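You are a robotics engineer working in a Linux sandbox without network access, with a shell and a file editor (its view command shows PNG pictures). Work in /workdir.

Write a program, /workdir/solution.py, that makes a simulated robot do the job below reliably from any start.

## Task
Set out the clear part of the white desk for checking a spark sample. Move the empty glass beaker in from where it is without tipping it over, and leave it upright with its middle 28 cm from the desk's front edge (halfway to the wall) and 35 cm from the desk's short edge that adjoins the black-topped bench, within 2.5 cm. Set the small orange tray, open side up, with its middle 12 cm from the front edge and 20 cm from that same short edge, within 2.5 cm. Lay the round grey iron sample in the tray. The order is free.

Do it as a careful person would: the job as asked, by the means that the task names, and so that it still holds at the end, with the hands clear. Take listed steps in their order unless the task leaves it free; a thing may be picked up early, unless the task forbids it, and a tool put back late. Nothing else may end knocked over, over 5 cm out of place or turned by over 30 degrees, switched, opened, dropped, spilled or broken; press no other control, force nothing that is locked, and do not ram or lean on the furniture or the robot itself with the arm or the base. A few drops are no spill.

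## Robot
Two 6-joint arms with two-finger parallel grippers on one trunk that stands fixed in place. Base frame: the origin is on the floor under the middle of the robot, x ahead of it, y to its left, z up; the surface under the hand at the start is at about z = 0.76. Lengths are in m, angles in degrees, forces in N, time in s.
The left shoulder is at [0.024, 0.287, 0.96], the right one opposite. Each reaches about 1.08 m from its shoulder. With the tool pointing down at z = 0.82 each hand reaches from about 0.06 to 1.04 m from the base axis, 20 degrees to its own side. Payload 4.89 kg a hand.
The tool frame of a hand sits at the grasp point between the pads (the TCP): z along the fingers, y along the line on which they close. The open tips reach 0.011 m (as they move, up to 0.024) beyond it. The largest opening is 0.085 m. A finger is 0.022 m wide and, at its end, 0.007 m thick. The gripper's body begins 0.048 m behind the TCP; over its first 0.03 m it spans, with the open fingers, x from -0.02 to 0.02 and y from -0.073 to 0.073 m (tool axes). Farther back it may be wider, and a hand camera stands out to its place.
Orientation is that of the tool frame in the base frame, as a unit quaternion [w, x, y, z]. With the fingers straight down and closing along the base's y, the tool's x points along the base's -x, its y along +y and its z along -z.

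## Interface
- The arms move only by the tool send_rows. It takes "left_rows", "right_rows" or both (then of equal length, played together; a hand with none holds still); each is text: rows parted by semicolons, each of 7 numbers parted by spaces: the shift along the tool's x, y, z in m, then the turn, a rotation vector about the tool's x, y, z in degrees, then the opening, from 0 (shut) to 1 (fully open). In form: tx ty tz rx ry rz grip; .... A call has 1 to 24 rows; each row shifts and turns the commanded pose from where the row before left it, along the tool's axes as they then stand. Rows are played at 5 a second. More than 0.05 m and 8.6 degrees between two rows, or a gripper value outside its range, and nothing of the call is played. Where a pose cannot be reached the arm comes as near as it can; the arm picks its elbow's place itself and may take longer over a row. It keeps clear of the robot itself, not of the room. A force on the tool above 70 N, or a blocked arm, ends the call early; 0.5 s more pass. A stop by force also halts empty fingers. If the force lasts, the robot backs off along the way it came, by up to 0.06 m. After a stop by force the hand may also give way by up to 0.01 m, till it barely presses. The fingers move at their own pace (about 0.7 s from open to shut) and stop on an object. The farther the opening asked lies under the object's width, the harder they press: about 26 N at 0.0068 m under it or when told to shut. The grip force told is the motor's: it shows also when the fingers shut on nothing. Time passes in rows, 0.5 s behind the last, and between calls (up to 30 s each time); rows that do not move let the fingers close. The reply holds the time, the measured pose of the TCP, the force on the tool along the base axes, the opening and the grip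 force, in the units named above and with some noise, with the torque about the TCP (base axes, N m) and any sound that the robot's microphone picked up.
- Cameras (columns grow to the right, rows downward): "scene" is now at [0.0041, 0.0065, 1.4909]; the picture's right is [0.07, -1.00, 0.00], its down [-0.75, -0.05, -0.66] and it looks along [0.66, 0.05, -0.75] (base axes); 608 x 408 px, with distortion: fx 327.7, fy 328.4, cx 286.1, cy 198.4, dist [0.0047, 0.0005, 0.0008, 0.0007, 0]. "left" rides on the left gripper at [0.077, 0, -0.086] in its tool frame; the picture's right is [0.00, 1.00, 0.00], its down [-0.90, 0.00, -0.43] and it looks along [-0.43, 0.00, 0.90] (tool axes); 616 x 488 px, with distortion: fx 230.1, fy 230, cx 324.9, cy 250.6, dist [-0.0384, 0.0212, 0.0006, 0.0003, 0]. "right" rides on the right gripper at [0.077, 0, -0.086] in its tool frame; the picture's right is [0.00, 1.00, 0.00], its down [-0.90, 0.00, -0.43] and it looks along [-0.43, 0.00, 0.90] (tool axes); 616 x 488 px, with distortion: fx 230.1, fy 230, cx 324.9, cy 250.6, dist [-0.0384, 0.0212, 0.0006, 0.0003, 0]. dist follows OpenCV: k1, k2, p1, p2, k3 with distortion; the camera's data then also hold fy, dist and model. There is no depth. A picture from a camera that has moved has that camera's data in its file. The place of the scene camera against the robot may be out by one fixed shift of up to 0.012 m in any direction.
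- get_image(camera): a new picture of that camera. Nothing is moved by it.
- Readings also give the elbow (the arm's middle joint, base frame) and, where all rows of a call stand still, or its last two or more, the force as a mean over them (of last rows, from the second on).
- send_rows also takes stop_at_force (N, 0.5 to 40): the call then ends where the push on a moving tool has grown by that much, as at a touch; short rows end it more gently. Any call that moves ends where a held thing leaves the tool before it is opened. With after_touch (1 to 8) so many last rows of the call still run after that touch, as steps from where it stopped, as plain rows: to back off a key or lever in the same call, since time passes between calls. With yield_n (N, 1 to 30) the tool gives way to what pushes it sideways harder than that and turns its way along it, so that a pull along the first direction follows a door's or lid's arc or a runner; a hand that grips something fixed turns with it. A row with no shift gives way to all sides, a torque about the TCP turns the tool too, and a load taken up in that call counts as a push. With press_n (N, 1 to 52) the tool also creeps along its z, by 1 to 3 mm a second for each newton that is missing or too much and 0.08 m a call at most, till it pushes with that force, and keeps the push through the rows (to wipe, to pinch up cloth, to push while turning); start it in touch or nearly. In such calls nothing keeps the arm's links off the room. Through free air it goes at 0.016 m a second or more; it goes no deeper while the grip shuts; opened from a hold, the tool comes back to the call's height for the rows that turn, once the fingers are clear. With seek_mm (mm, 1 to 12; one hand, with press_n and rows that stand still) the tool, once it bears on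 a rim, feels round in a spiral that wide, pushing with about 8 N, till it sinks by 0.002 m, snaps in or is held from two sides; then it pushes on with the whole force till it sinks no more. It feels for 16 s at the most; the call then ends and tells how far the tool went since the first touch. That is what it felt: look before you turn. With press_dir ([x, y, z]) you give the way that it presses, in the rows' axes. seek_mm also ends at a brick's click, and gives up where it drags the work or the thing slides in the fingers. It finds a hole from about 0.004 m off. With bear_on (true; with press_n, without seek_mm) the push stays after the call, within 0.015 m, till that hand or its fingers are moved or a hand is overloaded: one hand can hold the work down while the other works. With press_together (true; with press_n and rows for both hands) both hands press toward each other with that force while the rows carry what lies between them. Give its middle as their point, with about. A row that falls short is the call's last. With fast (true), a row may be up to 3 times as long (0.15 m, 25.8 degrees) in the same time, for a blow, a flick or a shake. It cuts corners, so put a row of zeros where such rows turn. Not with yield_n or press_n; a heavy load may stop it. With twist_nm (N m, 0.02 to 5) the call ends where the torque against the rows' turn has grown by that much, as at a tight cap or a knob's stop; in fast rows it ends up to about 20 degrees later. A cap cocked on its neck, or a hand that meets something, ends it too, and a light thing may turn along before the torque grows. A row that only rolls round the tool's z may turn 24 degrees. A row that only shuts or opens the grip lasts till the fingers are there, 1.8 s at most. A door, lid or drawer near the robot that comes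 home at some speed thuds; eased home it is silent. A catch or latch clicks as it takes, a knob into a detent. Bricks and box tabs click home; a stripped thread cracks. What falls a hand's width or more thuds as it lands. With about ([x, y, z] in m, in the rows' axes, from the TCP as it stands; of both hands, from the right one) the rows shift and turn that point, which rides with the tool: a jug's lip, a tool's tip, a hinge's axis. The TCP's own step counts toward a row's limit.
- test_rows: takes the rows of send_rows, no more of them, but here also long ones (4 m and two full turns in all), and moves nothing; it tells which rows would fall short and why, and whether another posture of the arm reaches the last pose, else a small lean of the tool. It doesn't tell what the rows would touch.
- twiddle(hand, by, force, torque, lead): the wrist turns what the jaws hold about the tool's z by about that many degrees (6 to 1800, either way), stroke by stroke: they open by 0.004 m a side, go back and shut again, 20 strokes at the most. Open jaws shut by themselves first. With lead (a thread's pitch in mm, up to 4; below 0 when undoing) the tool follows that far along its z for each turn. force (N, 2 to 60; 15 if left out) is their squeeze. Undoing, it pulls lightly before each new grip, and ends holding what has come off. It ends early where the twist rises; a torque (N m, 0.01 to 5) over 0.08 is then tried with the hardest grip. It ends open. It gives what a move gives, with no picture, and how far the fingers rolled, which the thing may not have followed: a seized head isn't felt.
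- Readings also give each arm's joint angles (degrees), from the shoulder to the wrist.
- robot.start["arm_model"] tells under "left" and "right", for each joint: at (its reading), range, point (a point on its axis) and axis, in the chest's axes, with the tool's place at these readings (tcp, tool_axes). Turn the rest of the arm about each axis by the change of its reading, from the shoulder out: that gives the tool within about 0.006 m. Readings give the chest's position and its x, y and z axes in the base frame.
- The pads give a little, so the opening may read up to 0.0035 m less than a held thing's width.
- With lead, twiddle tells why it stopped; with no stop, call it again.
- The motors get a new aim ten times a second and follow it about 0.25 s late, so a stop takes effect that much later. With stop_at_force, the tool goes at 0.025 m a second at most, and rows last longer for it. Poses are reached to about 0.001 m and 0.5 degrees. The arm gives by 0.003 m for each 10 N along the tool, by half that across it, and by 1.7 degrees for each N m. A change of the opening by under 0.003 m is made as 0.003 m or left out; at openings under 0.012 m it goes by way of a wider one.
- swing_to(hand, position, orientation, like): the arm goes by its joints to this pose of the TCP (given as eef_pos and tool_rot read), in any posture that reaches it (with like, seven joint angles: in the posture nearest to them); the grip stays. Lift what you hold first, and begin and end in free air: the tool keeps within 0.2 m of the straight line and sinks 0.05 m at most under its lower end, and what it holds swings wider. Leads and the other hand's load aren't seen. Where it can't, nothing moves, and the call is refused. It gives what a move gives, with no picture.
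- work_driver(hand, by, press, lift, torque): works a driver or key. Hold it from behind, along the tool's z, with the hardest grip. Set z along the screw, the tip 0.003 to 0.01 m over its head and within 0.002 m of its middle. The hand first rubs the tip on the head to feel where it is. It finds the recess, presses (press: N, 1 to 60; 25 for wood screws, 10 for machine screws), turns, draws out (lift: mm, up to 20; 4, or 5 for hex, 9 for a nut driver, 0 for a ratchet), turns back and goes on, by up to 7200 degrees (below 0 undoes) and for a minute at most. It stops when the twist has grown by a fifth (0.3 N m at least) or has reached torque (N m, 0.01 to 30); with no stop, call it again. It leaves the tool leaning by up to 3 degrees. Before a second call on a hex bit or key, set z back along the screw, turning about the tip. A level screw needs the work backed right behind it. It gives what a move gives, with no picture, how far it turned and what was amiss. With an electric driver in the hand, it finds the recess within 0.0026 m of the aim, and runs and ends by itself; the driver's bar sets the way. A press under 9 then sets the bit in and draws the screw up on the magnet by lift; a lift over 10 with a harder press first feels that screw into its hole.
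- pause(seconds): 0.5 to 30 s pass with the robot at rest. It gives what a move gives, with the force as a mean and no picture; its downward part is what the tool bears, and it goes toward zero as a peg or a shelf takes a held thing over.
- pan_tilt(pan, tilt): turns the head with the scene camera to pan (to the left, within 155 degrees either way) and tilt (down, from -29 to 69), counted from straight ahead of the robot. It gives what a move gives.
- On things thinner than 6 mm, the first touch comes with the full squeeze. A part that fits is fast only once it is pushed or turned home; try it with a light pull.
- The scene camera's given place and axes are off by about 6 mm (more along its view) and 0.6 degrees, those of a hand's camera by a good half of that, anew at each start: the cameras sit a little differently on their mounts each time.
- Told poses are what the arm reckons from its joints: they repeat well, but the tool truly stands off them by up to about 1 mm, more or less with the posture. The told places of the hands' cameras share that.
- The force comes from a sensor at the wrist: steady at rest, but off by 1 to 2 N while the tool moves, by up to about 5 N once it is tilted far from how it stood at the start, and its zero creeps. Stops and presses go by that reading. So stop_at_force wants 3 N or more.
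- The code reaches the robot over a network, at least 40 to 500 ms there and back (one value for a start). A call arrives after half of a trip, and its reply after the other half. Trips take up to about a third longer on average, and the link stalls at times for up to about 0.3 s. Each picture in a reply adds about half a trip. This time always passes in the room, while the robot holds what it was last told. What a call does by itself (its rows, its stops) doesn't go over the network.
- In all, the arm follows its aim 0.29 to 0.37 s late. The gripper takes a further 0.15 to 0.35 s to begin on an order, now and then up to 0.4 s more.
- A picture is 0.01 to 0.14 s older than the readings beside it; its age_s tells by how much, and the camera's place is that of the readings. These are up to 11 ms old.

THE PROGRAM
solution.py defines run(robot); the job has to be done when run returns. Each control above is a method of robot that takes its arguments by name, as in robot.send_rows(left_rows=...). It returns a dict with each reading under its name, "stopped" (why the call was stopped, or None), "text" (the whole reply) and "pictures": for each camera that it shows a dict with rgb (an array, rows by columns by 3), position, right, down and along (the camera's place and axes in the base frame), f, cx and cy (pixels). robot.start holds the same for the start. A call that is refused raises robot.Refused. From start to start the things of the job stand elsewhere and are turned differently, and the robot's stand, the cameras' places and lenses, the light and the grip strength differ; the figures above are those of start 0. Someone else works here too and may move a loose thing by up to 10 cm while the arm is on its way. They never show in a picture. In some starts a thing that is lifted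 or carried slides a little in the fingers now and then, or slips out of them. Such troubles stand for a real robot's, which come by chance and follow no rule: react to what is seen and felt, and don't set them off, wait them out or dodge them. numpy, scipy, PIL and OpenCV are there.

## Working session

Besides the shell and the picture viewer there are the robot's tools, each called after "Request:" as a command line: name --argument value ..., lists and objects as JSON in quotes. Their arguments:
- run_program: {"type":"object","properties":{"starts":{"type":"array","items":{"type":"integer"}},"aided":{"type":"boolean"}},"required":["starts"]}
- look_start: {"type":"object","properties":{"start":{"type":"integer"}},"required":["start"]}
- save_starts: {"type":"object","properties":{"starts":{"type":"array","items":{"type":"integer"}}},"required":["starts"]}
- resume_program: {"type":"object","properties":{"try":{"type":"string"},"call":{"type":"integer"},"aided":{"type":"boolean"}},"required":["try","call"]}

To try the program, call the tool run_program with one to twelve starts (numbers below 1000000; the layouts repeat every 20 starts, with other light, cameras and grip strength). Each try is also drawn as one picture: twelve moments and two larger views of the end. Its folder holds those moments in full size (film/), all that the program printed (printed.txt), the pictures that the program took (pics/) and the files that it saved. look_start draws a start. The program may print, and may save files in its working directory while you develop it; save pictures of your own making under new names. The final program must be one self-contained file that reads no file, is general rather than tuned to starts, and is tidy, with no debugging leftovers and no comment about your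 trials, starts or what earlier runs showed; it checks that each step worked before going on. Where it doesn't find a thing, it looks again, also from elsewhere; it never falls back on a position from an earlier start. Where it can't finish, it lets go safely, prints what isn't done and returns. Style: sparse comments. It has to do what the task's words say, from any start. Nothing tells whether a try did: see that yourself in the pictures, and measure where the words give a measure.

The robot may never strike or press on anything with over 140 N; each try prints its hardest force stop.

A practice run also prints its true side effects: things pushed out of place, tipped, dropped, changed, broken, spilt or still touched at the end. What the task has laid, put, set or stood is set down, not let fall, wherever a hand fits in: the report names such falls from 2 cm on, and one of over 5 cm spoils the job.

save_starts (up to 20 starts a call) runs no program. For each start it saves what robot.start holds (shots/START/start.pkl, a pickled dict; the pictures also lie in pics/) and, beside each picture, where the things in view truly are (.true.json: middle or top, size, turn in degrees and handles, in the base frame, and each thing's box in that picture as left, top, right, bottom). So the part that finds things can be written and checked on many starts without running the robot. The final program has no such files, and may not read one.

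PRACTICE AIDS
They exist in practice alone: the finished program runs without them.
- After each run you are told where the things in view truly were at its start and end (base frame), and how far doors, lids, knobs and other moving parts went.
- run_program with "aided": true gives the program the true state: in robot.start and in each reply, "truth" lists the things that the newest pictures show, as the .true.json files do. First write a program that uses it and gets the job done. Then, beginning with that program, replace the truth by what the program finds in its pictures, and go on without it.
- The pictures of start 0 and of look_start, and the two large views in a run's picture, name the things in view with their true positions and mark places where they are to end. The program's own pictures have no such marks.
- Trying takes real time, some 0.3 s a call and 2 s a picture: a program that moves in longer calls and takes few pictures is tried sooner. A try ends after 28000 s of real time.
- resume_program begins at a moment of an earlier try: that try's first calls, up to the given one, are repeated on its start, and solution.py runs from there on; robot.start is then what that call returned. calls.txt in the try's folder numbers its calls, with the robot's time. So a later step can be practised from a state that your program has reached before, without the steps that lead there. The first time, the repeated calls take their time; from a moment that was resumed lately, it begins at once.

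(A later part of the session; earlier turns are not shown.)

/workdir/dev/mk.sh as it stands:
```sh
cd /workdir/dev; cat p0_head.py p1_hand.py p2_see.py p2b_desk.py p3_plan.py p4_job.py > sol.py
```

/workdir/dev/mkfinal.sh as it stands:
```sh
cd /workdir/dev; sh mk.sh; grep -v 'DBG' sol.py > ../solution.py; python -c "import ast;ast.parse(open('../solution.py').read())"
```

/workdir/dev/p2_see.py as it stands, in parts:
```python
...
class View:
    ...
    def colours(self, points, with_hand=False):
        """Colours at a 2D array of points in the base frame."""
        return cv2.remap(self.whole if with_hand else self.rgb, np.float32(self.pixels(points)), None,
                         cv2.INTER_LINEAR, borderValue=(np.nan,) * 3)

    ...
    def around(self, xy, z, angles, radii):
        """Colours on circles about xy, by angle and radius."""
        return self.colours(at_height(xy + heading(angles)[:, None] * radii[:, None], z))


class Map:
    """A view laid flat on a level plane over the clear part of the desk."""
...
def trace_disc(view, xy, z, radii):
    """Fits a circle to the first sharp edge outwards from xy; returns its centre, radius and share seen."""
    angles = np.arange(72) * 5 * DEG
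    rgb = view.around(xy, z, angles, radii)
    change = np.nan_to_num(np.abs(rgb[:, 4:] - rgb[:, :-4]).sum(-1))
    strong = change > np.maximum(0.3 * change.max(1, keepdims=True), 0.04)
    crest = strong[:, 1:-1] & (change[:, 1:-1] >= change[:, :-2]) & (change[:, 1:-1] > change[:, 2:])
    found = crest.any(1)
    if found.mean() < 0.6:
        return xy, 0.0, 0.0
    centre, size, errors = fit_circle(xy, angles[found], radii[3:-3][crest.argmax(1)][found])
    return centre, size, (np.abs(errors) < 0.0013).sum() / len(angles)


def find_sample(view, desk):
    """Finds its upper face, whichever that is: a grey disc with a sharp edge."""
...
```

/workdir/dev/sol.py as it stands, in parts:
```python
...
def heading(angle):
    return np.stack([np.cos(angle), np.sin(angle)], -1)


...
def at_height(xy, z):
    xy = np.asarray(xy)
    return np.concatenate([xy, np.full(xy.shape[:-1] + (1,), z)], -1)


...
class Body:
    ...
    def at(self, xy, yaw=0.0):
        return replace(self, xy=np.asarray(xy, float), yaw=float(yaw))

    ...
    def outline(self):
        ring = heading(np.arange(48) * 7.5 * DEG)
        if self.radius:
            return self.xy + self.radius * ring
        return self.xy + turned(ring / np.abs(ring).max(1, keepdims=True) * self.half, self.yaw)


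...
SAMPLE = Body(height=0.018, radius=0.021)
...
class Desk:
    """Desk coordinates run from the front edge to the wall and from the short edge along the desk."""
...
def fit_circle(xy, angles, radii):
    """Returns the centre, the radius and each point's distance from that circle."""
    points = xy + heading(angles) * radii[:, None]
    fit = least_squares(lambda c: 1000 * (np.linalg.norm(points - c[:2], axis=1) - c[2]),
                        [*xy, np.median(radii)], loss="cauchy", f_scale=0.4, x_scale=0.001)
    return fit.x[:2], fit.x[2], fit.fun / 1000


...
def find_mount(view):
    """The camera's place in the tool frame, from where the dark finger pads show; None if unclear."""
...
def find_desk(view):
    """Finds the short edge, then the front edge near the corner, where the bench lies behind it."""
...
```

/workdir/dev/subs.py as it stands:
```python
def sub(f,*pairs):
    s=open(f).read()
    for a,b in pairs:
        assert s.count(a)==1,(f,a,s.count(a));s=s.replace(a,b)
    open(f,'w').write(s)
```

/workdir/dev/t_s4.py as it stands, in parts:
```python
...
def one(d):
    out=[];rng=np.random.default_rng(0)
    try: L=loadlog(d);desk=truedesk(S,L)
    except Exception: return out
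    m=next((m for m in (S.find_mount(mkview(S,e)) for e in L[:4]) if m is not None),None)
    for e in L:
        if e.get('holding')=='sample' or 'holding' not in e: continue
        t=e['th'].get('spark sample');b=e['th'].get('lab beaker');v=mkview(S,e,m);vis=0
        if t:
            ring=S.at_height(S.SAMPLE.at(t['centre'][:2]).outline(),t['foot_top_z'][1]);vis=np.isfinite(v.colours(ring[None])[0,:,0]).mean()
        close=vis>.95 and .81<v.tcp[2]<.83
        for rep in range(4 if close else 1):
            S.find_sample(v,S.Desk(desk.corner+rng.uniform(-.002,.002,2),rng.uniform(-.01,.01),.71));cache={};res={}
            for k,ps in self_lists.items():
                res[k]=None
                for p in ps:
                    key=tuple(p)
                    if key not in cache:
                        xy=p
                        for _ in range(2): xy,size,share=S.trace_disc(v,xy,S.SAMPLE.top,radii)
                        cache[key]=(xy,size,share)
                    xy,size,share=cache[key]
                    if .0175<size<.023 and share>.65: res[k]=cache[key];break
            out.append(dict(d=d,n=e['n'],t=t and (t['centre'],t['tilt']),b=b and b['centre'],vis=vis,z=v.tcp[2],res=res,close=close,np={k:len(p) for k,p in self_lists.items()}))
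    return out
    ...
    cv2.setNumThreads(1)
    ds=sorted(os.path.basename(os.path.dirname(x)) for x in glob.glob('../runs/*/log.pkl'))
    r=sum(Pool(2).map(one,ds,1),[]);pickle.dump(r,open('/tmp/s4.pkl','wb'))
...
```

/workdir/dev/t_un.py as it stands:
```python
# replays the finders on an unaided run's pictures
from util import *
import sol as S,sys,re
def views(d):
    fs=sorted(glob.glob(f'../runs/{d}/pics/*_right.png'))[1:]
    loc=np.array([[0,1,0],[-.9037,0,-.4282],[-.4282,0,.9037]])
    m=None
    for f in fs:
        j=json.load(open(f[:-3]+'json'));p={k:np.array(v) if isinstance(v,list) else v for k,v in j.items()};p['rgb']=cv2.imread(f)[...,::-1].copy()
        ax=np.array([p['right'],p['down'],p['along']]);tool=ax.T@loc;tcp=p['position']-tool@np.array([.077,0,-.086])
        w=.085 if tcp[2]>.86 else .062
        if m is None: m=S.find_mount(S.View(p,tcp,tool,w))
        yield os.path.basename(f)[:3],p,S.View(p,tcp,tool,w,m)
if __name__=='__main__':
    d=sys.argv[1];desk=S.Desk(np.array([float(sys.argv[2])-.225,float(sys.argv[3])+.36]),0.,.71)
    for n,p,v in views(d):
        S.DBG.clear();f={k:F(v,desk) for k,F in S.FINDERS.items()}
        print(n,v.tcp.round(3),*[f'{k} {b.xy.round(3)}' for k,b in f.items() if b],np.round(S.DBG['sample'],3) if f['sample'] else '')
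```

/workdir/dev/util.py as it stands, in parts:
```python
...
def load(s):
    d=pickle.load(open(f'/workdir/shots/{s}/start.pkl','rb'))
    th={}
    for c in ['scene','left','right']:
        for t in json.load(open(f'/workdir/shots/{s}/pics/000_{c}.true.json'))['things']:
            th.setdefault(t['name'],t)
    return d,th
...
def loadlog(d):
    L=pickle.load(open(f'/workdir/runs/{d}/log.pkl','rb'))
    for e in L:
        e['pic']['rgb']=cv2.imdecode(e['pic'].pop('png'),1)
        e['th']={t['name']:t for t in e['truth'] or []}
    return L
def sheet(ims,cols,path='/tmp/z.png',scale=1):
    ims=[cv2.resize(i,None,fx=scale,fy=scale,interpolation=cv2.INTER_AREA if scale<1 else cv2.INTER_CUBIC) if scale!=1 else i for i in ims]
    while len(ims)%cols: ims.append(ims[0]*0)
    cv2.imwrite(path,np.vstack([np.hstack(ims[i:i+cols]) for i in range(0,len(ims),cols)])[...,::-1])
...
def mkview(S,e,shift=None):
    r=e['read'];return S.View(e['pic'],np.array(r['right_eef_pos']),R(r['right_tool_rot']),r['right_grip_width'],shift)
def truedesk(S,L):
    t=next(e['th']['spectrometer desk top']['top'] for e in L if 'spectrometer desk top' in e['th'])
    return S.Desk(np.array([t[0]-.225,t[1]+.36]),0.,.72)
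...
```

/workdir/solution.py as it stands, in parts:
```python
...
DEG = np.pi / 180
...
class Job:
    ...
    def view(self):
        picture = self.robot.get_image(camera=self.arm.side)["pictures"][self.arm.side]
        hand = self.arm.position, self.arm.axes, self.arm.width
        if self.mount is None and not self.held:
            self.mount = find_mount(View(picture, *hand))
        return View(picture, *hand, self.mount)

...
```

```bash
cd /workdir/dev; cat > t_un2.py <<'E'
from t_un import *
np.set_printoptions(linewidth=220)
d='026_start138';desk=S.Desk(np.array([.72-.225,-.01+.36]),0.,.71);c=np.array([.6285,-.092]);ims=[]
angles=np.arange(72)*5*S.DEG;radii=np.arange(.0125,.027,.00025);z=S.SAMPLE.top
for n,p,v in views(d):
    if n in ('072','082','085','099','113','134'):
        g=np.stack(np.meshgrid(np.arange(-.05,.05,.0004),np.arange(-.05,.05,.0004),indexing='ij'),-1)
        im=np.nan_to_num(v.colours(S.at_height(c+g,.778))*230).clip(0,255).astype(np.uint8)
        rgb = v.around(c, z, angles, radii)
        change = np.nan_to_num(np.abs(rgb[:, 4:] - rgb[:, :-4]).sum(-1))
        strong = change > np.maximum(0.3 * change.max(1, keepdims=True), 0.04)
        crest = strong[:, 1:-1] & (change[:, 1:-1] >= change[:, :-2]) & (change[:, 1:-1] > change[:, 2:])
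        r=radii[3:-3][crest.argmax(1)];im2=im.copy()
        for a,rr,f in zip(angles,r,crest.any(1)):
            if f: q=(S.heading(a)*rr+.05)/.0004;cv2.circle(im2,(int(q[1]),int(q[0])),1,(255,0,0),-1)
        print(n,S.trace_disc(v,c,z,radii));cv2.putText(im,n,(5,14),0,.45,(0,0,255),1);ims.append(np.vstack([im,im2]))
sheet(ims,6)
E
python t_un2.py; python t_un.py 026_start130 .72 -.01 | awk '{print}' | cut -c1-130 | sed -n 10,34p
```

```text
072 (array([ 0.62913285, -0.0912207 ]), np.float64(0.02103934757543068), np.float64(0.5694444444444444))
082 (array([ 0.6293167 , -0.09146357]), np.float64(0.02128049234746399), np.float64(0.75))
085 (array([ 0.62830812, -0.0912424 ]), np.float64(0.02089071123872185), np.float64(0.6527777777777778))
099 (array([ 0.62836244, -0.09181188]), np.float64(0.020831488563493407), np.float64(0.5972222222222222))
113 (array([ 0.62844336, -0.09142621]), np.float64(0.02089655259548833), np.float64(0.7083333333333334))
134 (array([ 0.62838323, -0.09163221]), np.float64(0.02098668459543378), np.float64(0.7361111111111112))
040 [ 0.848 -0.189  0.906] tray [ 0.851 -0.188] 
042 [ 0.851 -0.188  0.825] tray [ 0.85  -0.189] 
046 [ 0.851 -0.19   0.779] 
056 [ 0.638 -0.081  0.965] beaker [ 0.769 -0.001] tray [ 0.808 -0.183] sample [0.548 0.018] [0.021 1.    0.898]
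059 [ 0.807 -0.182  0.905] tray [ 0.809 -0.184] 
061 [ 0.81  -0.184  0.824] tray [ 0.809 -0.183] 
065 [ 0.81  -0.183  0.778] 
073 [0.609 0.15  0.803] tray [0.618 0.136] 
080 [ 0.637 -0.08   0.965] beaker [ 0.769 -0.   ] tray [0.609 0.153] sample [0.548 0.019] [0.021 0.986 0.883]
082 [0.548 0.018 0.905] tray [0.61  0.151] sample [0.549 0.018] [0.021 0.931 0.753]
085 [0.549 0.018 0.818] 
090 [ 0.638 -0.08   0.966] beaker [ 0.769 -0.001] tray [0.609 0.153] sample [ 0.584 -0.066] [0.021 0.986 0.8  ]
092 [ 0.584 -0.067  0.905] tray [0.609 0.153] sample [ 0.585 -0.066] [0.021 0.889 0.698]
094 [ 0.585 -0.067  0.819] sample [ 0.586 -0.067] [0.021 0.931 0.484]
098 [ 0.585 -0.067  0.786] sample [ 0.586 -0.067] [0.021 0.792 0.356]
106 [ 0.618 -0.25   0.965] sample [ 0.583 -0.064] [0.021 0.986 0.893]
109 [ 0.799 -0.101  0.966] beaker [ 0.769 -0.   ] 
111 [0.629 0.11  0.965] tray [0.609 0.15 ] sample [ 0.584 -0.065] [0.021 1.    0.887]
113 [ 0.583 -0.064  0.906] tray [0.609 0.153] sample [ 0.585 -0.064] [0.021 0.903 0.679]
116 [ 0.584 -0.065  0.818] sample [ 0.585 -0.065] [0.021 0.917 0.488]
119 [ 0.585 -0.065  0.787] sample [ 0.586 -0.065] [0.021 0.694 0.381]
129 [ 0.618 -0.25   0.966] sample [ 0.589 -0.015] [0.021 0.986 0.927]
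131 [ 0.799 -0.101  0.964] beaker [ 0.768 -0.   ] 
133 [0.629 0.109 0.965] tray [0.61 0.15] sample [ 0.59  -0.016] [0.021 0.972 0.885]
135 [ 0.589 -0.015  0.905] tray [0.61  0.152] sample [ 0.59  -0.016] [0.021 0.875 0.682]
```

View /tmp/z.png

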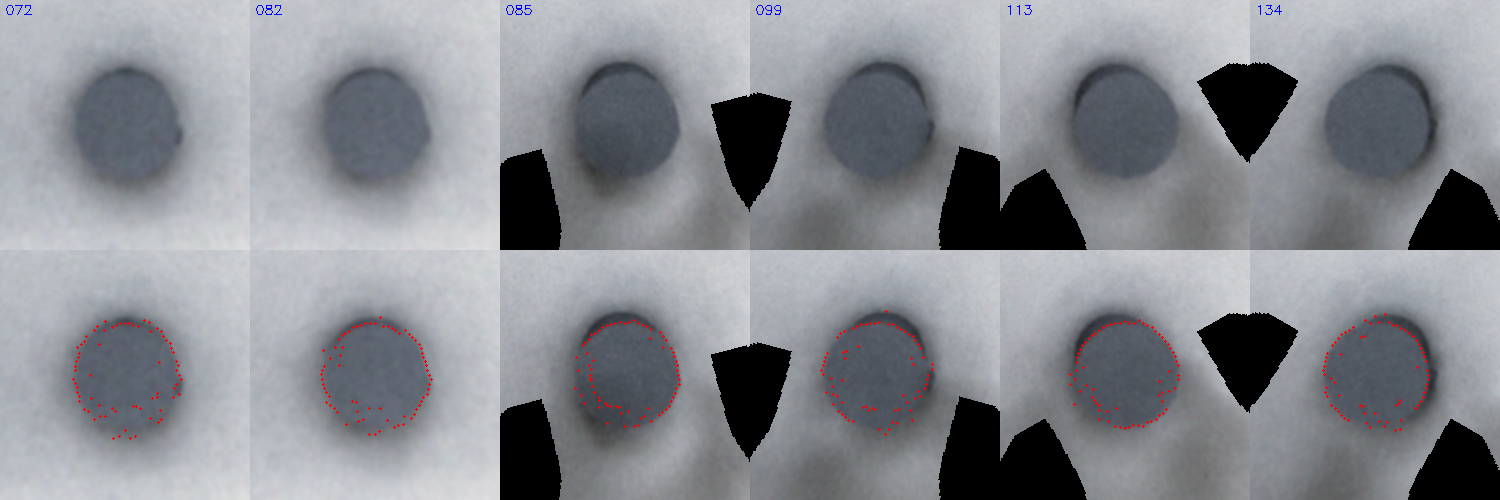

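```bash
cd /workdir/dev; free -g | head -2; cat > t_s5.py <<'E'
from t_un import *
from multiprocessing import Pool
orig=S.Map.peaks;P=[]
def spy(self,*a,**k):
    P[:]=list(orig(self,*a,**k));return []
S.Map.peaks=spy
radii=np.arange(.0185-.006,.021+.006,.00025);G=np.stack(np.meshgrid(np.arange(-.042,.0421,.0003),np.arange(-.042,.0421,.0003),indexing='ij'),-1)
def cands(v,desk):
    S.find_sample(v,desk);out=[]
    for p in list(P):
        xy=p
        for _ in range(2): xy,size,share=S.trace_disc(v,xy,S.SAMPLE.top,radii)
        out.append((p,xy,size,share))
    return out
def item(d,n,v,c,ps,kind):
    return dict(d=d,n=n,kind=kind,z=v.tcp[2],patch=v.colours(S.at_height(c+G,S.SAMPLE.top)).astype(np.float16),peaks=[p-c for p in ps if np.linalg.norm(p-c)<.013])
def visible(v,c): return np.isfinite(v.colours(S.at_height(S.SAMPLE.at(c).outline(),S.SAMPLE.top)[None])[0,:,0]).mean()>.95
def one(d):
    out=[];rng=np.random.default_rng(0)
    if os.path.exists(f'../runs/{d}/log.pkl'):
        try: L=loadlog(d);desk=truedesk(S,L)
        except Exception: return out
        m=next((m for m in (S.find_mount(mkview(S,e)) for e in L[:4]) if m is not None),None)
        for e in L:
            if e.get('holding')=='sample' or 'holding' not in e: continue
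            t=e['th'].get('spark sample');v=mkview(S,e,m);cs=cands(v,desk);ps=[c[0] for c in cs]
            c=t and np.array(t['centre'][:2]);flat=t and (t[1]<15 if 0 else t['tilt']<15 or t['tilt']>165)
            if t and flat and visible(v,c) and v.tcp[2]>.81:
                best=next((q[3] for q in cs if np.linalg.norm(q[1]-c)<.009 and .0175<q[2]<.023),0)
                if best<.78 or rng.random()<.05: out.append(item(d,e['n'],v,c,ps,'pos'))
            done=[]
            for p,xy,size,share in cs:
                if flat and np.linalg.norm(xy-c)<.009 or any(np.linalg.norm(xy-q)<.004 for q in done): continue
                if .017<size<.0235 and share>.47:
                    done.append(xy);b=e['th'].get('lab beaker')
                    kind='edge' if t and not flat and np.linalg.norm(xy-c)<.03 else 'ghost' if b and np.linalg.norm(xy-b['centre'][:2])<.048 else 'neg'
                    out.append(item(d,e['n'],v,xy,ps,kind))
    else:
        V=list(views(d));desk=next(k for k in (S.find_desk(v) for _,_,v in V[1:4]) if k);desk.clear_length=.71
        C=[cands(v,desk) for _,_,v in V];hits=[next((q[1] for q in cs if .0175<q[2]<.023 and q[3]>.65),None) for cs in C]
        for i,(n,p,v) in enumerate(V):
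            a=next((h for h in hits[i::-1] if h is not None),None);b=next((h for h in hits[i:] if h is not None),None)
            if a is None or b is None or np.linalg.norm(a-b)>.003 or v.tcp[2]<.81 or not visible(v,a): continue
            best=next((q[3] for q in C[i] if np.linalg.norm(q[1]-a)<.009 and .0175<q[2]<.023),0)
            if best<.78 or rng.random()<.05: out.append(item(d,n,v,a,[c[0] for c in C[i]],'pos'))
    return out
def safe(d):
    try: return one(d)
    except Exception as e: print(d,repr(e));return []
if __name__=='__main__':
    cv2.setNumThreads(1)
    ds=sorted(os.path.basename(x) for x in glob.glob('../runs/*') if os.path.exists(x+'/log.pkl') or os.path.basename(x)[:3] in ('018','019','024','026'))
    r=sum(Pool(2).map(safe,ds,1),[]);pickle.dump(r,open('/tmp/s5.pkl','wb'))
    import collections;print(collections.Counter(e['kind'] for e in r))
E
time python t_s5.py
```

```text
               total        used        free      shared  buff/cache   available
Mem:               3           0           3           0           0           3
Still running in the background as job /tmp/bash_jobs.1000/4f9bceee2558 (pid 7301).
```

```bash
cd /workdir/dev; cat /tmp/bash_jobs.1000/4f9bceee2558/stdout | tail -5; ls -la /tmp/s5.pkl; cat > t_s6.py <<'E'
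import pickle,numpy as np,cv2,sys,collections
import sol as S
from scipy.ndimage import uniform_filter1d,gaussian_filter1d
from multiprocessing import Pool
R=pickle.load(open('/tmp/s5.pkl','rb'))
def around(patch,xy,angles,radii):
    p=(xy+S.heading(angles)[:,None]*radii[:,None]+.042)/.0003
    return cv2.remap(patch,np.float32(p[...,::-1]),None,cv2.INTER_LINEAR,borderValue=(np.nan,)*3)
def trace(patch,xy,fan,k,floor,frac,sig):
    angles=np.arange(72)*5*S.DEG;radii=np.arange(.013-k*.00025,.0265+k*.00025,.00025)
    rgb=np.mean([around(patch,xy,angles+a*S.DEG,radii) for a in fan],0)
    if sig: rgb=gaussian_filter1d(rgb,sig,axis=1,mode='nearest')
    change=np.nan_to_num(np.abs(rgb[:,2*k:]-rgb[:,:-2*k]).sum(-1))
    strong=change>np.maximum(frac*change.max(1,keepdims=True),floor)
    crest=strong[:,1:-1]&(change[:,1:-1]>=change[:,:-2])&(change[:,1:-1]>change[:,2:]);found=crest.any(1)
    if found.mean()<.6: return xy,0,0
    c,size,err=S.fit_circle(xy,angles[found],radii[k+1:-k-1][crest.argmax(1)][found])
    return c,size,(np.abs(err)<.0013).sum()/72
def ev(v):
    out=[]
    for e in R:
        patch=e['patch'].astype(np.float32);best=0
        for xy in e['peaks']:
            for _ in range(2): xy,size,share=trace(patch,xy,*v)
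            if .0175<size<.023 and (e['kind']!='pos' or np.linalg.norm(xy)<.009): best=max(best,share)
        out.append(best)
    out=np.array(out);K=np.array([e['kind'] for e in R]);s=f'{str(v):48s}'
    pos=np.sort(out[K=='pos']);s+=f' pos {pos[:6].round(2)} p10 {np.percentile(pos,10):.2f}'
    for t in (.6,.65,.7): s+=f' |{t}: miss {(pos<=t).sum()} '+' '.join(f'{k[0]}{(out[K==k]>t).sum()}' for k in ('edge','ghost','neg'))
    return s
if __name__=='__main__':
    cv2.setNumThreads(1)
    f3=(-3,0,3);f5=(-6,-3,0,3,6)
    V=eval(sys.argv[1])
    for s in Pool(2).imap(ev,V): print(s,flush=True)
E
time python t_s6.py "[((0,),2,.04,.3,0),(f3,2,.04,.3,0),(f5,2,.04,.3,0),(f3,4,.06,.3,0),(f5,4,.06,.3,0),(f5,2,.04,.3,1.5),(f5,3,.05,.25,0),(f5,2,.03,.2,0),((0,),2,.06,.3,0),(f5,2,.05,.3,0)]"
```

```text
               total        used        free      shared  buff/cache   available
Mem:               3           0           3           0           0           3
Counter({'pos': 441, 'ghost': 302, 'neg': 125, 'edge': 77})
-rw-r--r-- 1 agent agent 447929209 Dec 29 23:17 /tmp/s5.pkl
((0,), 2, 0.04, 0.3, 0)                          pos [0.53 0.57 0.64 0.64 0.68 0.71] p10 0.79 |0.6: miss 2 e14 g6 n12 |0.65: miss 4 e8 g1 n10 |0.7: miss 5 e1 g0 n10
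((-3, 0, 3), 2, 0.04, 0.3, 0)                    pos [0.62 0.65 0.69 0.71 0.71 0.72] p10 0.83 |0.6: miss 0 e21 g2 n13 |0.65: miss 1 e9 g1 n13 |0.7: miss 3 e0 g0 n11
((-6, -3, 0, 3, 6), 2, 0.04, 0.3, 0)             pos [0.67 0.67 0.67 0.68 0.71 0.71] p10 0.85 |0.6: miss 0 e21 g7 n15 |0.65: miss 0 e14 g2 n15 |0.7: miss 4 e2 g0 n14
((-3, 0, 3), 4, 0.06, 0.3, 0)                    pos [0.6  0.64 0.67 0.68 0.68 0.68] p10 0.83 |0.6: miss 1 e19 g5 n14 |0.65: miss 2 e13 g1 n14 |0.7: miss 9 e1 g0 n12
((-6, -3, 0, 3, 6), 4, 0.06, 0.3, 0)             pos [0.6  0.61 0.62 0.65 0.67 0.68] p10 0.82 |0.6: miss 1 e18 g7 n14 |0.65: miss 3 e14 g2 n14 |0.7: miss 7 e3 g1 n14
((-6, -3, 0, 3, 6), 2, 0.04, 0.3, 1.5)           pos [0.61 0.62 0.64 0.67 0.68 0.69] p10 0.85 |0.6: miss 0 e19 g3 n15 |0.65: miss 3 e11 g1 n15 |0.7: miss 8 e3 g0 n14
((-6, -3, 0, 3, 6), 3, 0.05, 0.25, 0)            pos [0.64 0.64 0.67 0.68 0.68 0.68] p10 0.85 |0.6: miss 0 e19 g9 n14 |0.65: miss 2 e11 g2 n14 |0.7: miss 8 e2 g0 n14
((-6, -3, 0, 3, 6), 2, 0.03, 0.2, 0)             pos [0.61 0.65 0.67 0.68 0.69 0.69] p10 0.83 |0.6: miss 0 e14 g23 n13 |0.65: miss 1 e11 g3 n11 |0.7: miss 8 e4 g0 n11
((0,), 2, 0.06, 0.3, 0)                          pos [0.64 0.65 0.68 0.69 0.69 0.72] p10 0.82 |0.6: miss 0 e16 g2 n14 |0.65: miss 1 e8 g0 n14 |0.7: miss 5 e0 g0 n14
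((-6, -3, 0, 3, 6), 2, 0.05, 0.3, 0)             pos [0.65 0.67 0.67 0.68 0.69 0.72] p10 0.85 |0.6: miss 0 e18 g4 n15 |0.65: miss 0 e13 g1 n14 |0.7: miss 5 e3 g0 n14
real	1m14.856s
user	2m21.455s
sys	0m0.289s
```

```bash
cd /workdir/dev; python t_s6.py "[(f3,2,.05,.3,0),(f3,2,.06,.3,0),((-4,0,4),2,.05,.3,0),((-5,0,5),2,.05,.3,0),((-5,0,5),2,.045,.35,0),((-4,0,4),2,.05,.25,0)]"; cat > t_s7.py <<'E'
from t_s6 import *
from util import sheet
ims=[]
for e in R:
    if e['kind']=='edge':continue
    patch=e['patch'].astype(np.float32);best=0;bx=np.zeros(2);bs=0
    for xy in e['peaks']:
        for _ in range(2): xy,size,share=trace(patch,xy,(-4,0,4),2,.05,.3,0)
        if .0175<size<.023 and share>best: best=share;bx=xy;bs=size
    if (best<.7 if e['kind']=='pos' else best>.62):
        im=cv2.resize(np.nan_to_num(patch*230).clip(0,255).astype(np.uint8),(200,200))
        cv2.putText(im,f"{e['kind']} {e['d'][:3]}_{e['d'][9:]}:{e['n']}",(3,14),0,.45,(0,0,255),1);cv2.putText(im,f"{best:.2f} r{bs*1e3:.1f} z{e['z']:.2f}",(3,194),0,.45,(0,0,255),1);ims.append(im)
sheet(ims,8)
E
python t_s7.py
```

```text
((-3, 0, 3), 2, 0.05, 0.3, 0)                    pos [0.65 0.68 0.71 0.71 0.72 0.74] p10 0.85 |0.6: miss 0 e17 g2 n14 |0.65: miss 0 e9 g0 n13 |0.7: miss 2 e0 g0 n13
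((-3, 0, 3), 2, 0.06, 0.3, 0)                    pos [0.65 0.65 0.69 0.71 0.71 0.71] p10 0.83 |0.6: miss 0 e18 g2 n14 |0.65: miss 0 e9 g0 n14 |0.7: miss 3 e0 g0 n14
((-4, 0, 4), 2, 0.05, 0.3, 0)                    pos [0.68 0.68 0.68 0.71 0.72 0.72] p10 0.85 |0.6: miss 0 e21 g3 n14 |0.65: miss 0 e11 g3 n14 |0.7: miss 3 e0 g0 n14
((-5, 0, 5), 2, 0.05, 0.3, 0)                    pos [0.67 0.68 0.69 0.69 0.71 0.72] p10 0.85 |0.6: miss 0 e17 g4 n16 |0.65: miss 0 e12 g1 n14 |0.7: miss 4 e1 g0 n14
((-5, 0, 5), 2, 0.045, 0.35, 0)                  pos [0.67 0.68 0.68 0.69 0.69 0.71] p10 0.85 |0.6: miss 0 e22 g4 n15 |0.65: miss 0 e15 g1 n15 |0.7: miss 5 e2 g0 n14
((-4, 0, 4), 2, 0.05, 0.25, 0)                   pos [0.67 0.68 0.68 0.72 0.74 0.74] p10 0.85 |0.6: miss 0 e17 g5 n15 |0.65: miss 0 e8 g2 n14 |0.7: miss 3 e1 g0 n14
```

View /tmp/z.png

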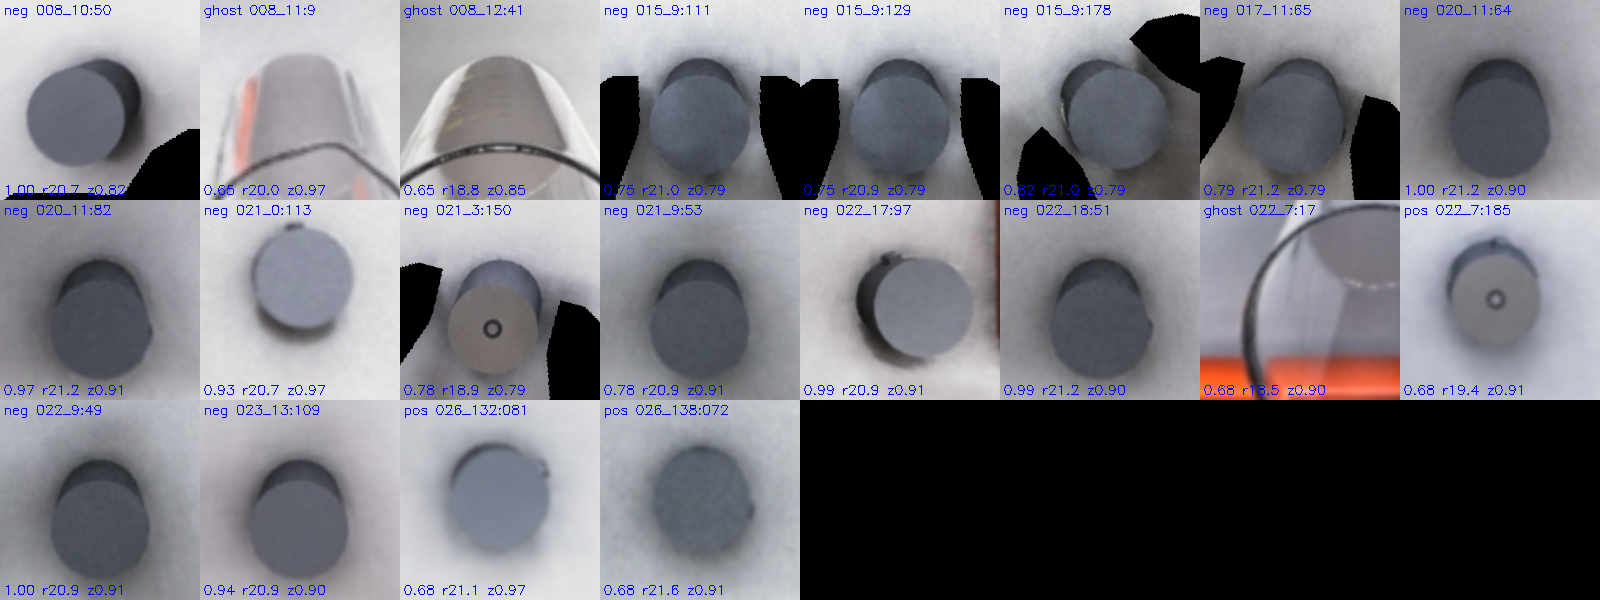

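```bash
cd /workdir/dev; python - <<'E'
from subs import sub
sub('p2_see.py',("""    rgb = view.around(xy, z, angles, radii)
    change = np.nan""","""    rgb = np.mean([view.around(xy, z, angles + turn * DEG, radii) for turn in (-3, 0, 3)], 0)
    change = np.nan"""),("keepdims=True), 0.04)","keepdims=True), 0.05)"))
E
sh mk.sh; python t_un.py 026_start138 .72 -.01 | grep -E '^(072|082|085|099|113|134)'; python t_un.py 026_start133 .67 -.06 | cut -c1-120 | sed -n 4,16p; awk '{printf "%s:%s%s ", $1,$2,substr($4,1,1)}' ../runs/026_start133/calls.txt | cut -c1-420; sh mkfinal.sh; cd ..; grep -c DBG solution.py; awk 'length>120' solution.py; md5sum solution.py
```

```text
072 [ 0.629 -0.091  0.905] tray [0.614 0.152] sample [ 0.629 -0.091] [0.021 0.667 0.666]
082 [ 0.628 -0.094  0.906] tray [0.614 0.151] sample [ 0.629 -0.092] [0.021 0.806 0.664]
085 [ 0.629 -0.091  0.818] sample [ 0.628 -0.092] [0.021 0.792 0.607]
099 [ 0.629 -0.091  0.818] sample [ 0.628 -0.092] [0.021 0.792 0.609]
113 [ 0.628 -0.093  0.819] sample [ 0.629 -0.092] [0.021 0.931 0.765]
134 [ 0.629 -0.091  0.819] sample [ 0.628 -0.092] [0.021 0.833 0.737]
013 [ 0.593 -0.131  0.966] beaker [ 0.501 -0.235] tray [ 0.758 -0.188] sample [ 0.661 -0.256] [0.021 0.944 0.892]
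016 [ 0.757 -0.189  0.905] tray [ 0.757 -0.19 ] 
018 [ 0.757 -0.189  0.826] tray [ 0.757 -0.19 ] 
022 [ 0.757 -0.19   0.778] 
030 [ 0.593 -0.13   0.967] beaker [ 0.502 -0.235] tray [ 0.757 -0.188] sample [ 0.661 -0.256] [0.021 0.986 0.911]
033 [ 0.756 -0.188  0.904] tray [ 0.757 -0.19 ] 
035 [ 0.756 -0.189  0.826] tray [ 0.756 -0.19 ] 
039 [ 0.756 -0.189  0.778] 
045 [0.561 0.099 0.804] tray [0.569 0.112] 
052 [ 0.593 -0.13   0.966] beaker [ 0.502 -0.235] tray [0.562 0.103] sample [ 0.661 -0.256] [0.021 0.972 0.911]
054 [ 0.501 -0.235  0.905] beaker [ 0.502 -0.234] sample [ 0.661 -0.255] [0.021 0.972 0.913]
057 [ 0.502 -0.234  0.896] beaker [ 0.502 -0.234] sample [ 0.661 -0.255] [0.021 0.917 0.902]
061 [ 0.502 -0.234  0.824] 
1:3.0s 2:4.3s 3:5.1s 4:8.1s 5:8.2g 6:9.7s 7:9.7g 8:11.9s 9:12.0g 10:12.9s 11:12.9g 12:21.9s 13:21.9g 14:24.7s 15:24.8g 16:26.5s 17:29.1s 18:29.2g 19:31.7s 20:32.9s 21:34.5s 22:37.0s 23:40.8s 24:40.9g 25:49.9s 26:50.0g 27:52.9s 28:52.9g 29:54.6s 30:57.2s 31:57.2g 32:59.7s 33:61.0s 34:66.4s 35:68.6s 36:68.7g 37:72.5s 38:74.1s 39:77.0s 40:80.8s 41:80.9g 42:85.3s 43:85.4g 44:87.1s 45:87.1g 46:88.8s 47:92.4s 48:92.5g 49:9
0
2664cb2c75896298bc9e4015f6c00b3e  solution.py
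```

Request:
run_program --starts '[140,141,142,143,144,145,146,147,148,149]'

```text
start 140: the program ran to its end; ended at 147 s after 65 calls; force stops 0; side effects: none; picture: runs/027_start140/film.png
truly, at the start (base frame, m): lab beaker middle [0.559, -0.265, 0.807], turned -169.0 degrees; spectrometer desk top top [0.72, -0.01, 0.76], turned -90.0 degrees; small sample tray middle [0.866, -0.041, 0.772], turned -90.0 degrees; spark sample middle [0.649, -0.155, 0.769], turned -151.0 degrees; keyboard middle [0.66, -0.59, 0.773], turned -87.0 degrees; flat monitor middle [0.91, -0.65, 0.92], turned -93.0 degrees; bench cloth middle [0.513, 0.568, 0.901], its own corners [[0.4, 0.657, 0.901], [0.422, 0.461, 0.901], [0.619, 0.482, 0.901], [0.597, 0.678, 0.901]], 100% lying open
truly, at the end (base frame, m): lab beaker middle [0.77, -0.005, 0.807], turned -170.0 degrees; spectrometer desk top top [0.72, -0.01, 0.76], turned -90.0 degrees; small sample tray middle [0.61, 0.147, 0.772], turned -91.0 degrees; spark sample middle [0.612, 0.147, 0.773], turned -153.0 degrees; bench cloth middle [0.513, 0.568, 0.901], its own corners [[0.4, 0.657, 0.901], [0.422, 0.461, 0.901], [0.619, 0.482, 0.901], [0.597, 0.678, 0.901]], 100% lying open
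Done: beaker and tray stand at their places and the sample lies in the tray.

start 141: the program ran to its end; ended at 132 s after 64 calls; force stops 0; side effects: none; picture: runs/027_start141/film.png
truly, at the start (base frame, m): lab beaker middle [0.566, -0.256, 0.807], turned 15.0 degrees; spectrometer desk top top [0.72, -0.01, 0.76], turned -90.0 degrees; small sample tray middle [0.816, -0.131, 0.772], turned -90.0 degrees; spark sample middle [0.53, -0.17, 0.769], turned -176.0 degrees; keyboard middle [0.66, -0.59, 0.773], turned -87.0 degrees; bench cloth middle [0.513, 0.568, 0.901], its own corners [[0.4, 0.657, 0.901], [0.422, 0.461, 0.901], [0.619, 0.482, 0.901], [0.597, 0.678, 0.901]], 100% lying open
truly, at the end (base frame, m): lab beaker middle [0.769, -0.004, 0.807], turned 15.0 degrees; spectrometer desk top top [0.72, -0.01, 0.76], turned -90.0 degrees; small sample tray middle [0.61, 0.147, 0.772], turned -89.0 degrees; spark sample middle [0.612, 0.147, 0.773], turned -175.0 degrees; bench cloth middle [0.513, 0.568, 0.901], its own corners [[0.4, 0.657, 0.901], [0.422, 0.461, 0.901], [0.619, 0.482, 0.901], [0.597, 0.678, 0.901]], 100% lying open
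Done: beaker and tray stand at their places and the sample lies in the tray.

start 142: the program ran to its end; ended at 154 s after 66 calls; force stops 0; side effects: none; picture: runs/027_start142/film.png
truly, at the start (base frame, m): lab beaker middle [0.604, -0.313, 0.807], turned -10.0 degrees; spectrometer desk top top [0.77, -0.06, 0.76], turned -90.0 degrees; small sample tray middle [0.862, -0.276, 0.772], turned -90.0 degrees; spark sample middle [0.696, -0.188, 0.769], turned 141.0 degrees; keyboard middle [0.71, -0.64, 0.773], turned -87.0 degrees; flat monitor middle [0.96, -0.7, 0.92], turned -93.0 degrees; bench cloth middle [0.563, 0.518, 0.901], its own corners [[0.45, 0.607, 0.901], [0.471, 0.411, 0.901], [0.669, 0.432, 0.901], [0.647, 0.628, 0.901]], 100% lying open
truly, at the end (base frame, m): lab beaker middle [0.82, -0.048, 0.807], turned -11.0 degrees; spectrometer desk top top [0.77, -0.06, 0.76], turned -90.0 degrees; small sample tray middle [0.661, 0.102, 0.772], turned -89.0 degrees; spark sample middle [0.663, 0.103, 0.773], turned 142.0 degrees; bench cloth middle [0.563, 0.518, 0.901], its own corners [[0.45, 0.607, 0.901], [0.471, 0.411, 0.901], [0.669, 0.432, 0.901], [0.647, 0.628, 0.901]], 100% lying open; microscope lamp knob middle [0.529, 0.81, 0.94], turned to 0.0 degrees (shut 0.0, open 120.0)
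truly, parts that move: focus knob turns from 0 (shut) to 270 (open) degrees: 0 at the start, 0 to 0 on the way, 0 at the end; microscope lamp knob turns from 0 (shut) to 120 (open) degrees: 0 at the start, 0 to 0 on the way, 0 at the end
Done: beaker and tray stand at their places and the sample lies in the tray.

start 143: the program ran to its end; ended at 142 s after 70 calls; force stops 0; side effects: none; picture: runs/027_start143/film.png
truly, at the start (base frame, m): lab beaker middle [0.723, -0.185, 0.807], turned 137.0 degrees; spectrometer desk top top [0.72, -0.01, 0.76], turned -90.0 degrees; small sample tray middle [0.831, -0.19, 0.772], turned -90.0 degrees; spark sample middle [0.605, -0.173, 0.769], turned 176.0 degrees; keyboard middle [0.66, -0.59, 0.773], turned -87.0 degrees
truly, at the end (base frame, m): lab beaker middle [0.768, -0.006, 0.807], turned 136.0 degrees; spectrometer desk top top [0.72, -0.01, 0.76], turned -90.0 degrees; small sample tray middle [0.607, 0.146, 0.772], turned -90.0 degrees; spark sample middle [0.608, 0.147, 0.773], turned 178.0 degrees; bench cloth middle [0.513, 0.568, 0.901], its own corners [[0.4, 0.657, 0.901], [0.421, 0.461, 0.901], [0.619, 0.482, 0.901], [0.597, 0.678, 0.901]], 100% lying open
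Trying again: the sample is not where it was.
Done: beaker and tray stand at their places and the sample lies in the tray.

start 144: the program ran to its end; ended at 129 s after 62 calls; force stops 0; side effects: none; picture: runs/027_start144/film.png
truly, at the start (base frame, m): lab beaker middle [0.673, -0.081, 0.807], turned -153.0 degrees; spectrometer desk top top [0.72, -0.01, 0.76], turned -90.0 degrees; small sample tray middle [0.804, -0.197, 0.772], turned -90.0 degrees; spark sample middle [0.531, -0.101, 0.769], turned -106.0 degrees; keyboard middle [0.66, -0.59, 0.773], turned -87.0 degrees; flat monitor middle [0.91, -0.65, 0.92], turned -93.0 degrees; bench cloth middle [0.513, 0.568, 0.901], its own corners [[0.4, 0.657, 0.901], [0.421, 0.461, 0.901], [0.619, 0.482, 0.901], [0.597, 0.678, 0.901]], 100% lying open
truly, at the end (base frame, m): lab beaker middle [0.774, -0.002, 0.807], turned -154.0 degrees; spectrometer desk top top [0.72, -0.01, 0.76], turned -90.0 degrees; small sample tray middle [0.612, 0.146, 0.772], turned -90.0 degrees; spark sample middle [0.612, 0.146, 0.773], turned -104.0 degrees; bench cloth middle [0.513, 0.568, 0.901], its own corners [[0.4, 0.657, 0.901], [0.421, 0.461, 0.901], [0.619, 0.482, 0.901], [0.597, 0.678, 0.901]], 100% lying open
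Done: beaker and tray stand at their places and the sample lies in the tray.

start 145: the program ran to its end; ended at 139 s after 67 calls; force stops 0; side effects: none; picture: runs/027_start145/film.png
truly, at the start (base frame, m): lab beaker middle [0.693, -0.257, 0.807], turned 97.0 degrees; spectrometer desk top top [0.72, -0.01, 0.76], turned -90.0 degrees; small sample tray middle [0.881, -0.009, 0.772], turned -90.0 degrees; spark sample middle [0.649, -0.153, 0.769], turned 100.0 degrees; keyboard middle [0.66, -0.59, 0.773], turned -87.0 degrees; flat monitor middle [0.91, -0.65, 0.92], turned -93.0 degrees; bench cloth middle [0.513, 0.568, 0.901], its own corners [[0.4, 0.657, 0.901], [0.422, 0.461, 0.901], [0.619, 0.482, 0.901], [0.597, 0.678, 0.901]], 100% lying open
truly, at the end (base frame, m): lab beaker middle [0.77, -0.001, 0.807], turned 97.0 degrees; spectrometer desk top top [0.72, -0.01, 0.76], turned -90.0 degrees; small sample tray middle [0.612, 0.15, 0.772], turned -90.0 degrees; spark sample middle [0.614, 0.15, 0.773], turned 100.0 degrees; bench cloth middle [0.513, 0.568, 0.901], its own corners [[0.4, 0.657, 0.901], [0.422, 0.461, 0.901], [0.619, 0.482, 0.901], [0.597, 0.678, 0.901]], 100% lying open; metallurgical microscope photo button middle [0.485, 0.798, 0.946], slid to -0.0 (shut 0.0, open 0.004)
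truly, parts that move: metallurgical microscope photo button slides from 0 (shut) to 4 (open) mm: -0 at the start, -0 to -0 on the way, -0 at the end
Done: beaker and tray stand at their places and the sample lies in the tray.

start 146: the program ran to its end; ended at 165 s after 84 calls; force stops 0; side effects: none; picture: runs/027_start146/film.png
truly, at the start (base frame, m): lab beaker middle [0.689, -0.28, 0.807], turned 51.0 degrees; spectrometer desk top top [0.77, -0.06, 0.76], turned -90.0 degrees; small sample tray middle [0.908, -0.192, 0.772], turned -90.0 degrees; spark sample middle [0.722, -0.074, 0.769], turned -27.0 degrees; bench cloth middle [0.563, 0.518, 0.901], its own corners [[0.45, 0.607, 0.901], [0.472, 0.411, 0.901], [0.669, 0.432, 0.901], [0.647, 0.628, 0.901]], 100% lying open; keyboard middle [0.71, -0.64, 0.773], turned -87.0 degrees; flat monitor middle [0.96, -0.7, 0.92], turned -93.0 degrees
truly, at the end (base frame, m): lab beaker middle [0.818, -0.053, 0.807], turned 51.0 degrees; spectrometer desk top top [0.77, -0.06, 0.76], turned -90.0 degrees; small sample tray middle [0.662, 0.098, 0.772], turned -90.0 degrees; spark sample middle [0.663, 0.098, 0.773], turned -28.0 degrees; bench cloth middle [0.563, 0.518, 0.901], its own corners [[0.45, 0.607, 0.901], [0.472, 0.411, 0.901], [0.669, 0.432, 0.901], [0.647, 0.628, 0.901]], 100% lying open; focus knob middle [0.61, 0.66, 0.948], turned to 0.0 degrees (shut 0.0, open 270.0)
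truly, parts that move: focus knob turns from 0 (shut) to 270 (open) degrees: 0 at the start, 0 to 0 on the way, 0 at the end
Trying again: the tray is not where it was.
Trying again: stopped in row 6 (right hand): the held thing left the tool; the commanded pose is now the measured one.
Done: beaker and tray stand at their places and the sample lies in the tray.

start 147: the program ran to its end; ended at 157 s after 80 calls; force stops 0; side effects: none; picture: runs/027_start147/film.png
truly, at the start (base frame, m): lab beaker middle [0.746, -0.214, 0.807], turned -106.0 degrees; spectrometer desk top top [0.67, -0.06, 0.76], turned -90.0 degrees; small sample tray middle [0.848, -0.252, 0.772], turned -90.0 degrees; spark sample middle [0.54, -0.167, 0.769], turned -59.0 degrees; keyboard middle [0.61, -0.64, 0.773], turned -87.0 degrees; bench cloth middle [0.463, 0.518, 0.901], its own corners [[0.35, 0.607, 0.901], [0.372, 0.411, 0.901], [0.569, 0.432, 0.901], [0.547, 0.628, 0.901]], 100% lying open; flat monitor middle [0.86, -0.7, 0.92], turned -93.0 degrees
truly, at the end (base frame, m): lab beaker middle [0.718, -0.048, 0.807], turned -108.0 degrees; spectrometer desk top top [0.67, -0.06, 0.76], turned -90.0 degrees; small sample tray middle [0.561, 0.099, 0.772], turned -90.0 degrees; spark sample middle [0.563, 0.099, 0.773], turned -47.0 degrees; bench cloth middle [0.463, 0.518, 0.901], its own corners [[0.35, 0.607, 0.901], [0.372, 0.411, 0.901], [0.569, 0.432, 0.901], [0.547, 0.628, 0.901]], 100% lying open
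truly, parts that move: dishes drawer slides from 0 (shut) to 440 (open) mm: 0 at the start, 0 to 0 on the way, 0 at the end
Trying again: stopped in row 4 (right hand): the held thing left the tool; the commanded pose is now the measured one.
Done: beaker and tray stand at their places and the sample lies in the tray.

start 148: the program ran to its end; ended at 216 s after 119 calls; force stops 0; side effects: none; picture: runs/027_start148/film.png
truly, at the start (base frame, m): lab beaker middle [0.56, -0.27, 0.807], turned 50.0 degrees; spectrometer desk top top [0.72, -0.01, 0.76], turned -90.0 degrees; small sample tray middle [0.908, -0.135, 0.772], turned -90.0 degrees; spark sample middle [0.585, -0.101, 0.769], turned -96.0 degrees; keyboard middle [0.66, -0.59, 0.773], turned -87.0 degrees; bench cloth middle [0.513, 0.568, 0.901], its own corners [[0.4, 0.657, 0.901], [0.422, 0.461, 0.901], [0.619, 0.482, 0.901], [0.597, 0.678, 0.901]], 100% lying open; flat monitor middle [0.91, -0.65, 0.92], turned -93.0 degrees
truly, at the end (base frame, m): lab beaker middle [0.77, -0.003, 0.807], turned 51.0 degrees; spectrometer desk top top [0.72, -0.01, 0.76], turned -90.0 degrees; small sample tray middle [0.612, 0.146, 0.772], turned -90.0 degrees; spark sample middle [0.613, 0.146, 0.773], turned -114.0 degrees; bench cloth middle [0.513, 0.568, 0.901], its own corners [[0.4, 0.657, 0.901], [0.422, 0.461, 0.901], [0.619, 0.482, 0.901], [0.597, 0.678, 0.901]], 100% lying open
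truly, parts that move: focus knob turns from 0 (shut) to 270 (open) degrees: 0 at the start, 0 to 0 on the way, 0 at the end
Trying again: the sample is not where it was.
Trying again: stopped in row 5 (right hand): the held thing left the tool; the commanded pose is now the measured one.
Trying again: stopped in row 12 (right hand): the held thing left the tool; the commanded pose is now the measured one.
Done: beaker and tray stand at their places and the sample lies in the tray.

start 149: the program ran to its end; ended at 145 s after 70 calls; force stops 0; side effects: none; picture: runs/027_start149/film.png
truly, at the start (base frame, m): lab beaker middle [0.573, -0.266, 0.807], turned -154.0 degrees; spectrometer desk top top [0.67, -0.01, 0.76], turned -90.0 degrees; small sample tray middle [0.844, -0.175, 0.772], turned -90.0 degrees; spark sample middle [0.511, -0.103, 0.769], turned 11.0 degrees; bench cloth middle [0.463, 0.568, 0.901], its own corners [[0.35, 0.657, 0.901], [0.371, 0.461, 0.901], [0.569, 0.482, 0.901], [0.547, 0.678, 0.901]], 100% lying open; keyboard middle [0.61, -0.59, 0.773], turned -87.0 degrees
truly, at the end (base frame, m): lab beaker middle [0.717, -0.001, 0.807], turned -153.0 degrees; spectrometer desk top top [0.67, -0.01, 0.76], turned -90.0 degrees; small sample tray middle [0.558, 0.15, 0.772], turned -90.0 degrees; spark sample middle [0.558, 0.151, 0.773], turned 17.0 degrees; bench cloth middle [0.463, 0.568, 0.901], its own corners [[0.35, 0.657, 0.901], [0.371, 0.461, 0.901], [0.569, 0.482, 0.901], [0.547, 0.678, 0.901]], 100% lying open
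Trying again: the sample is not where it was.
Done: beaker and tray stand at their places and the sample lies in the tray.
```

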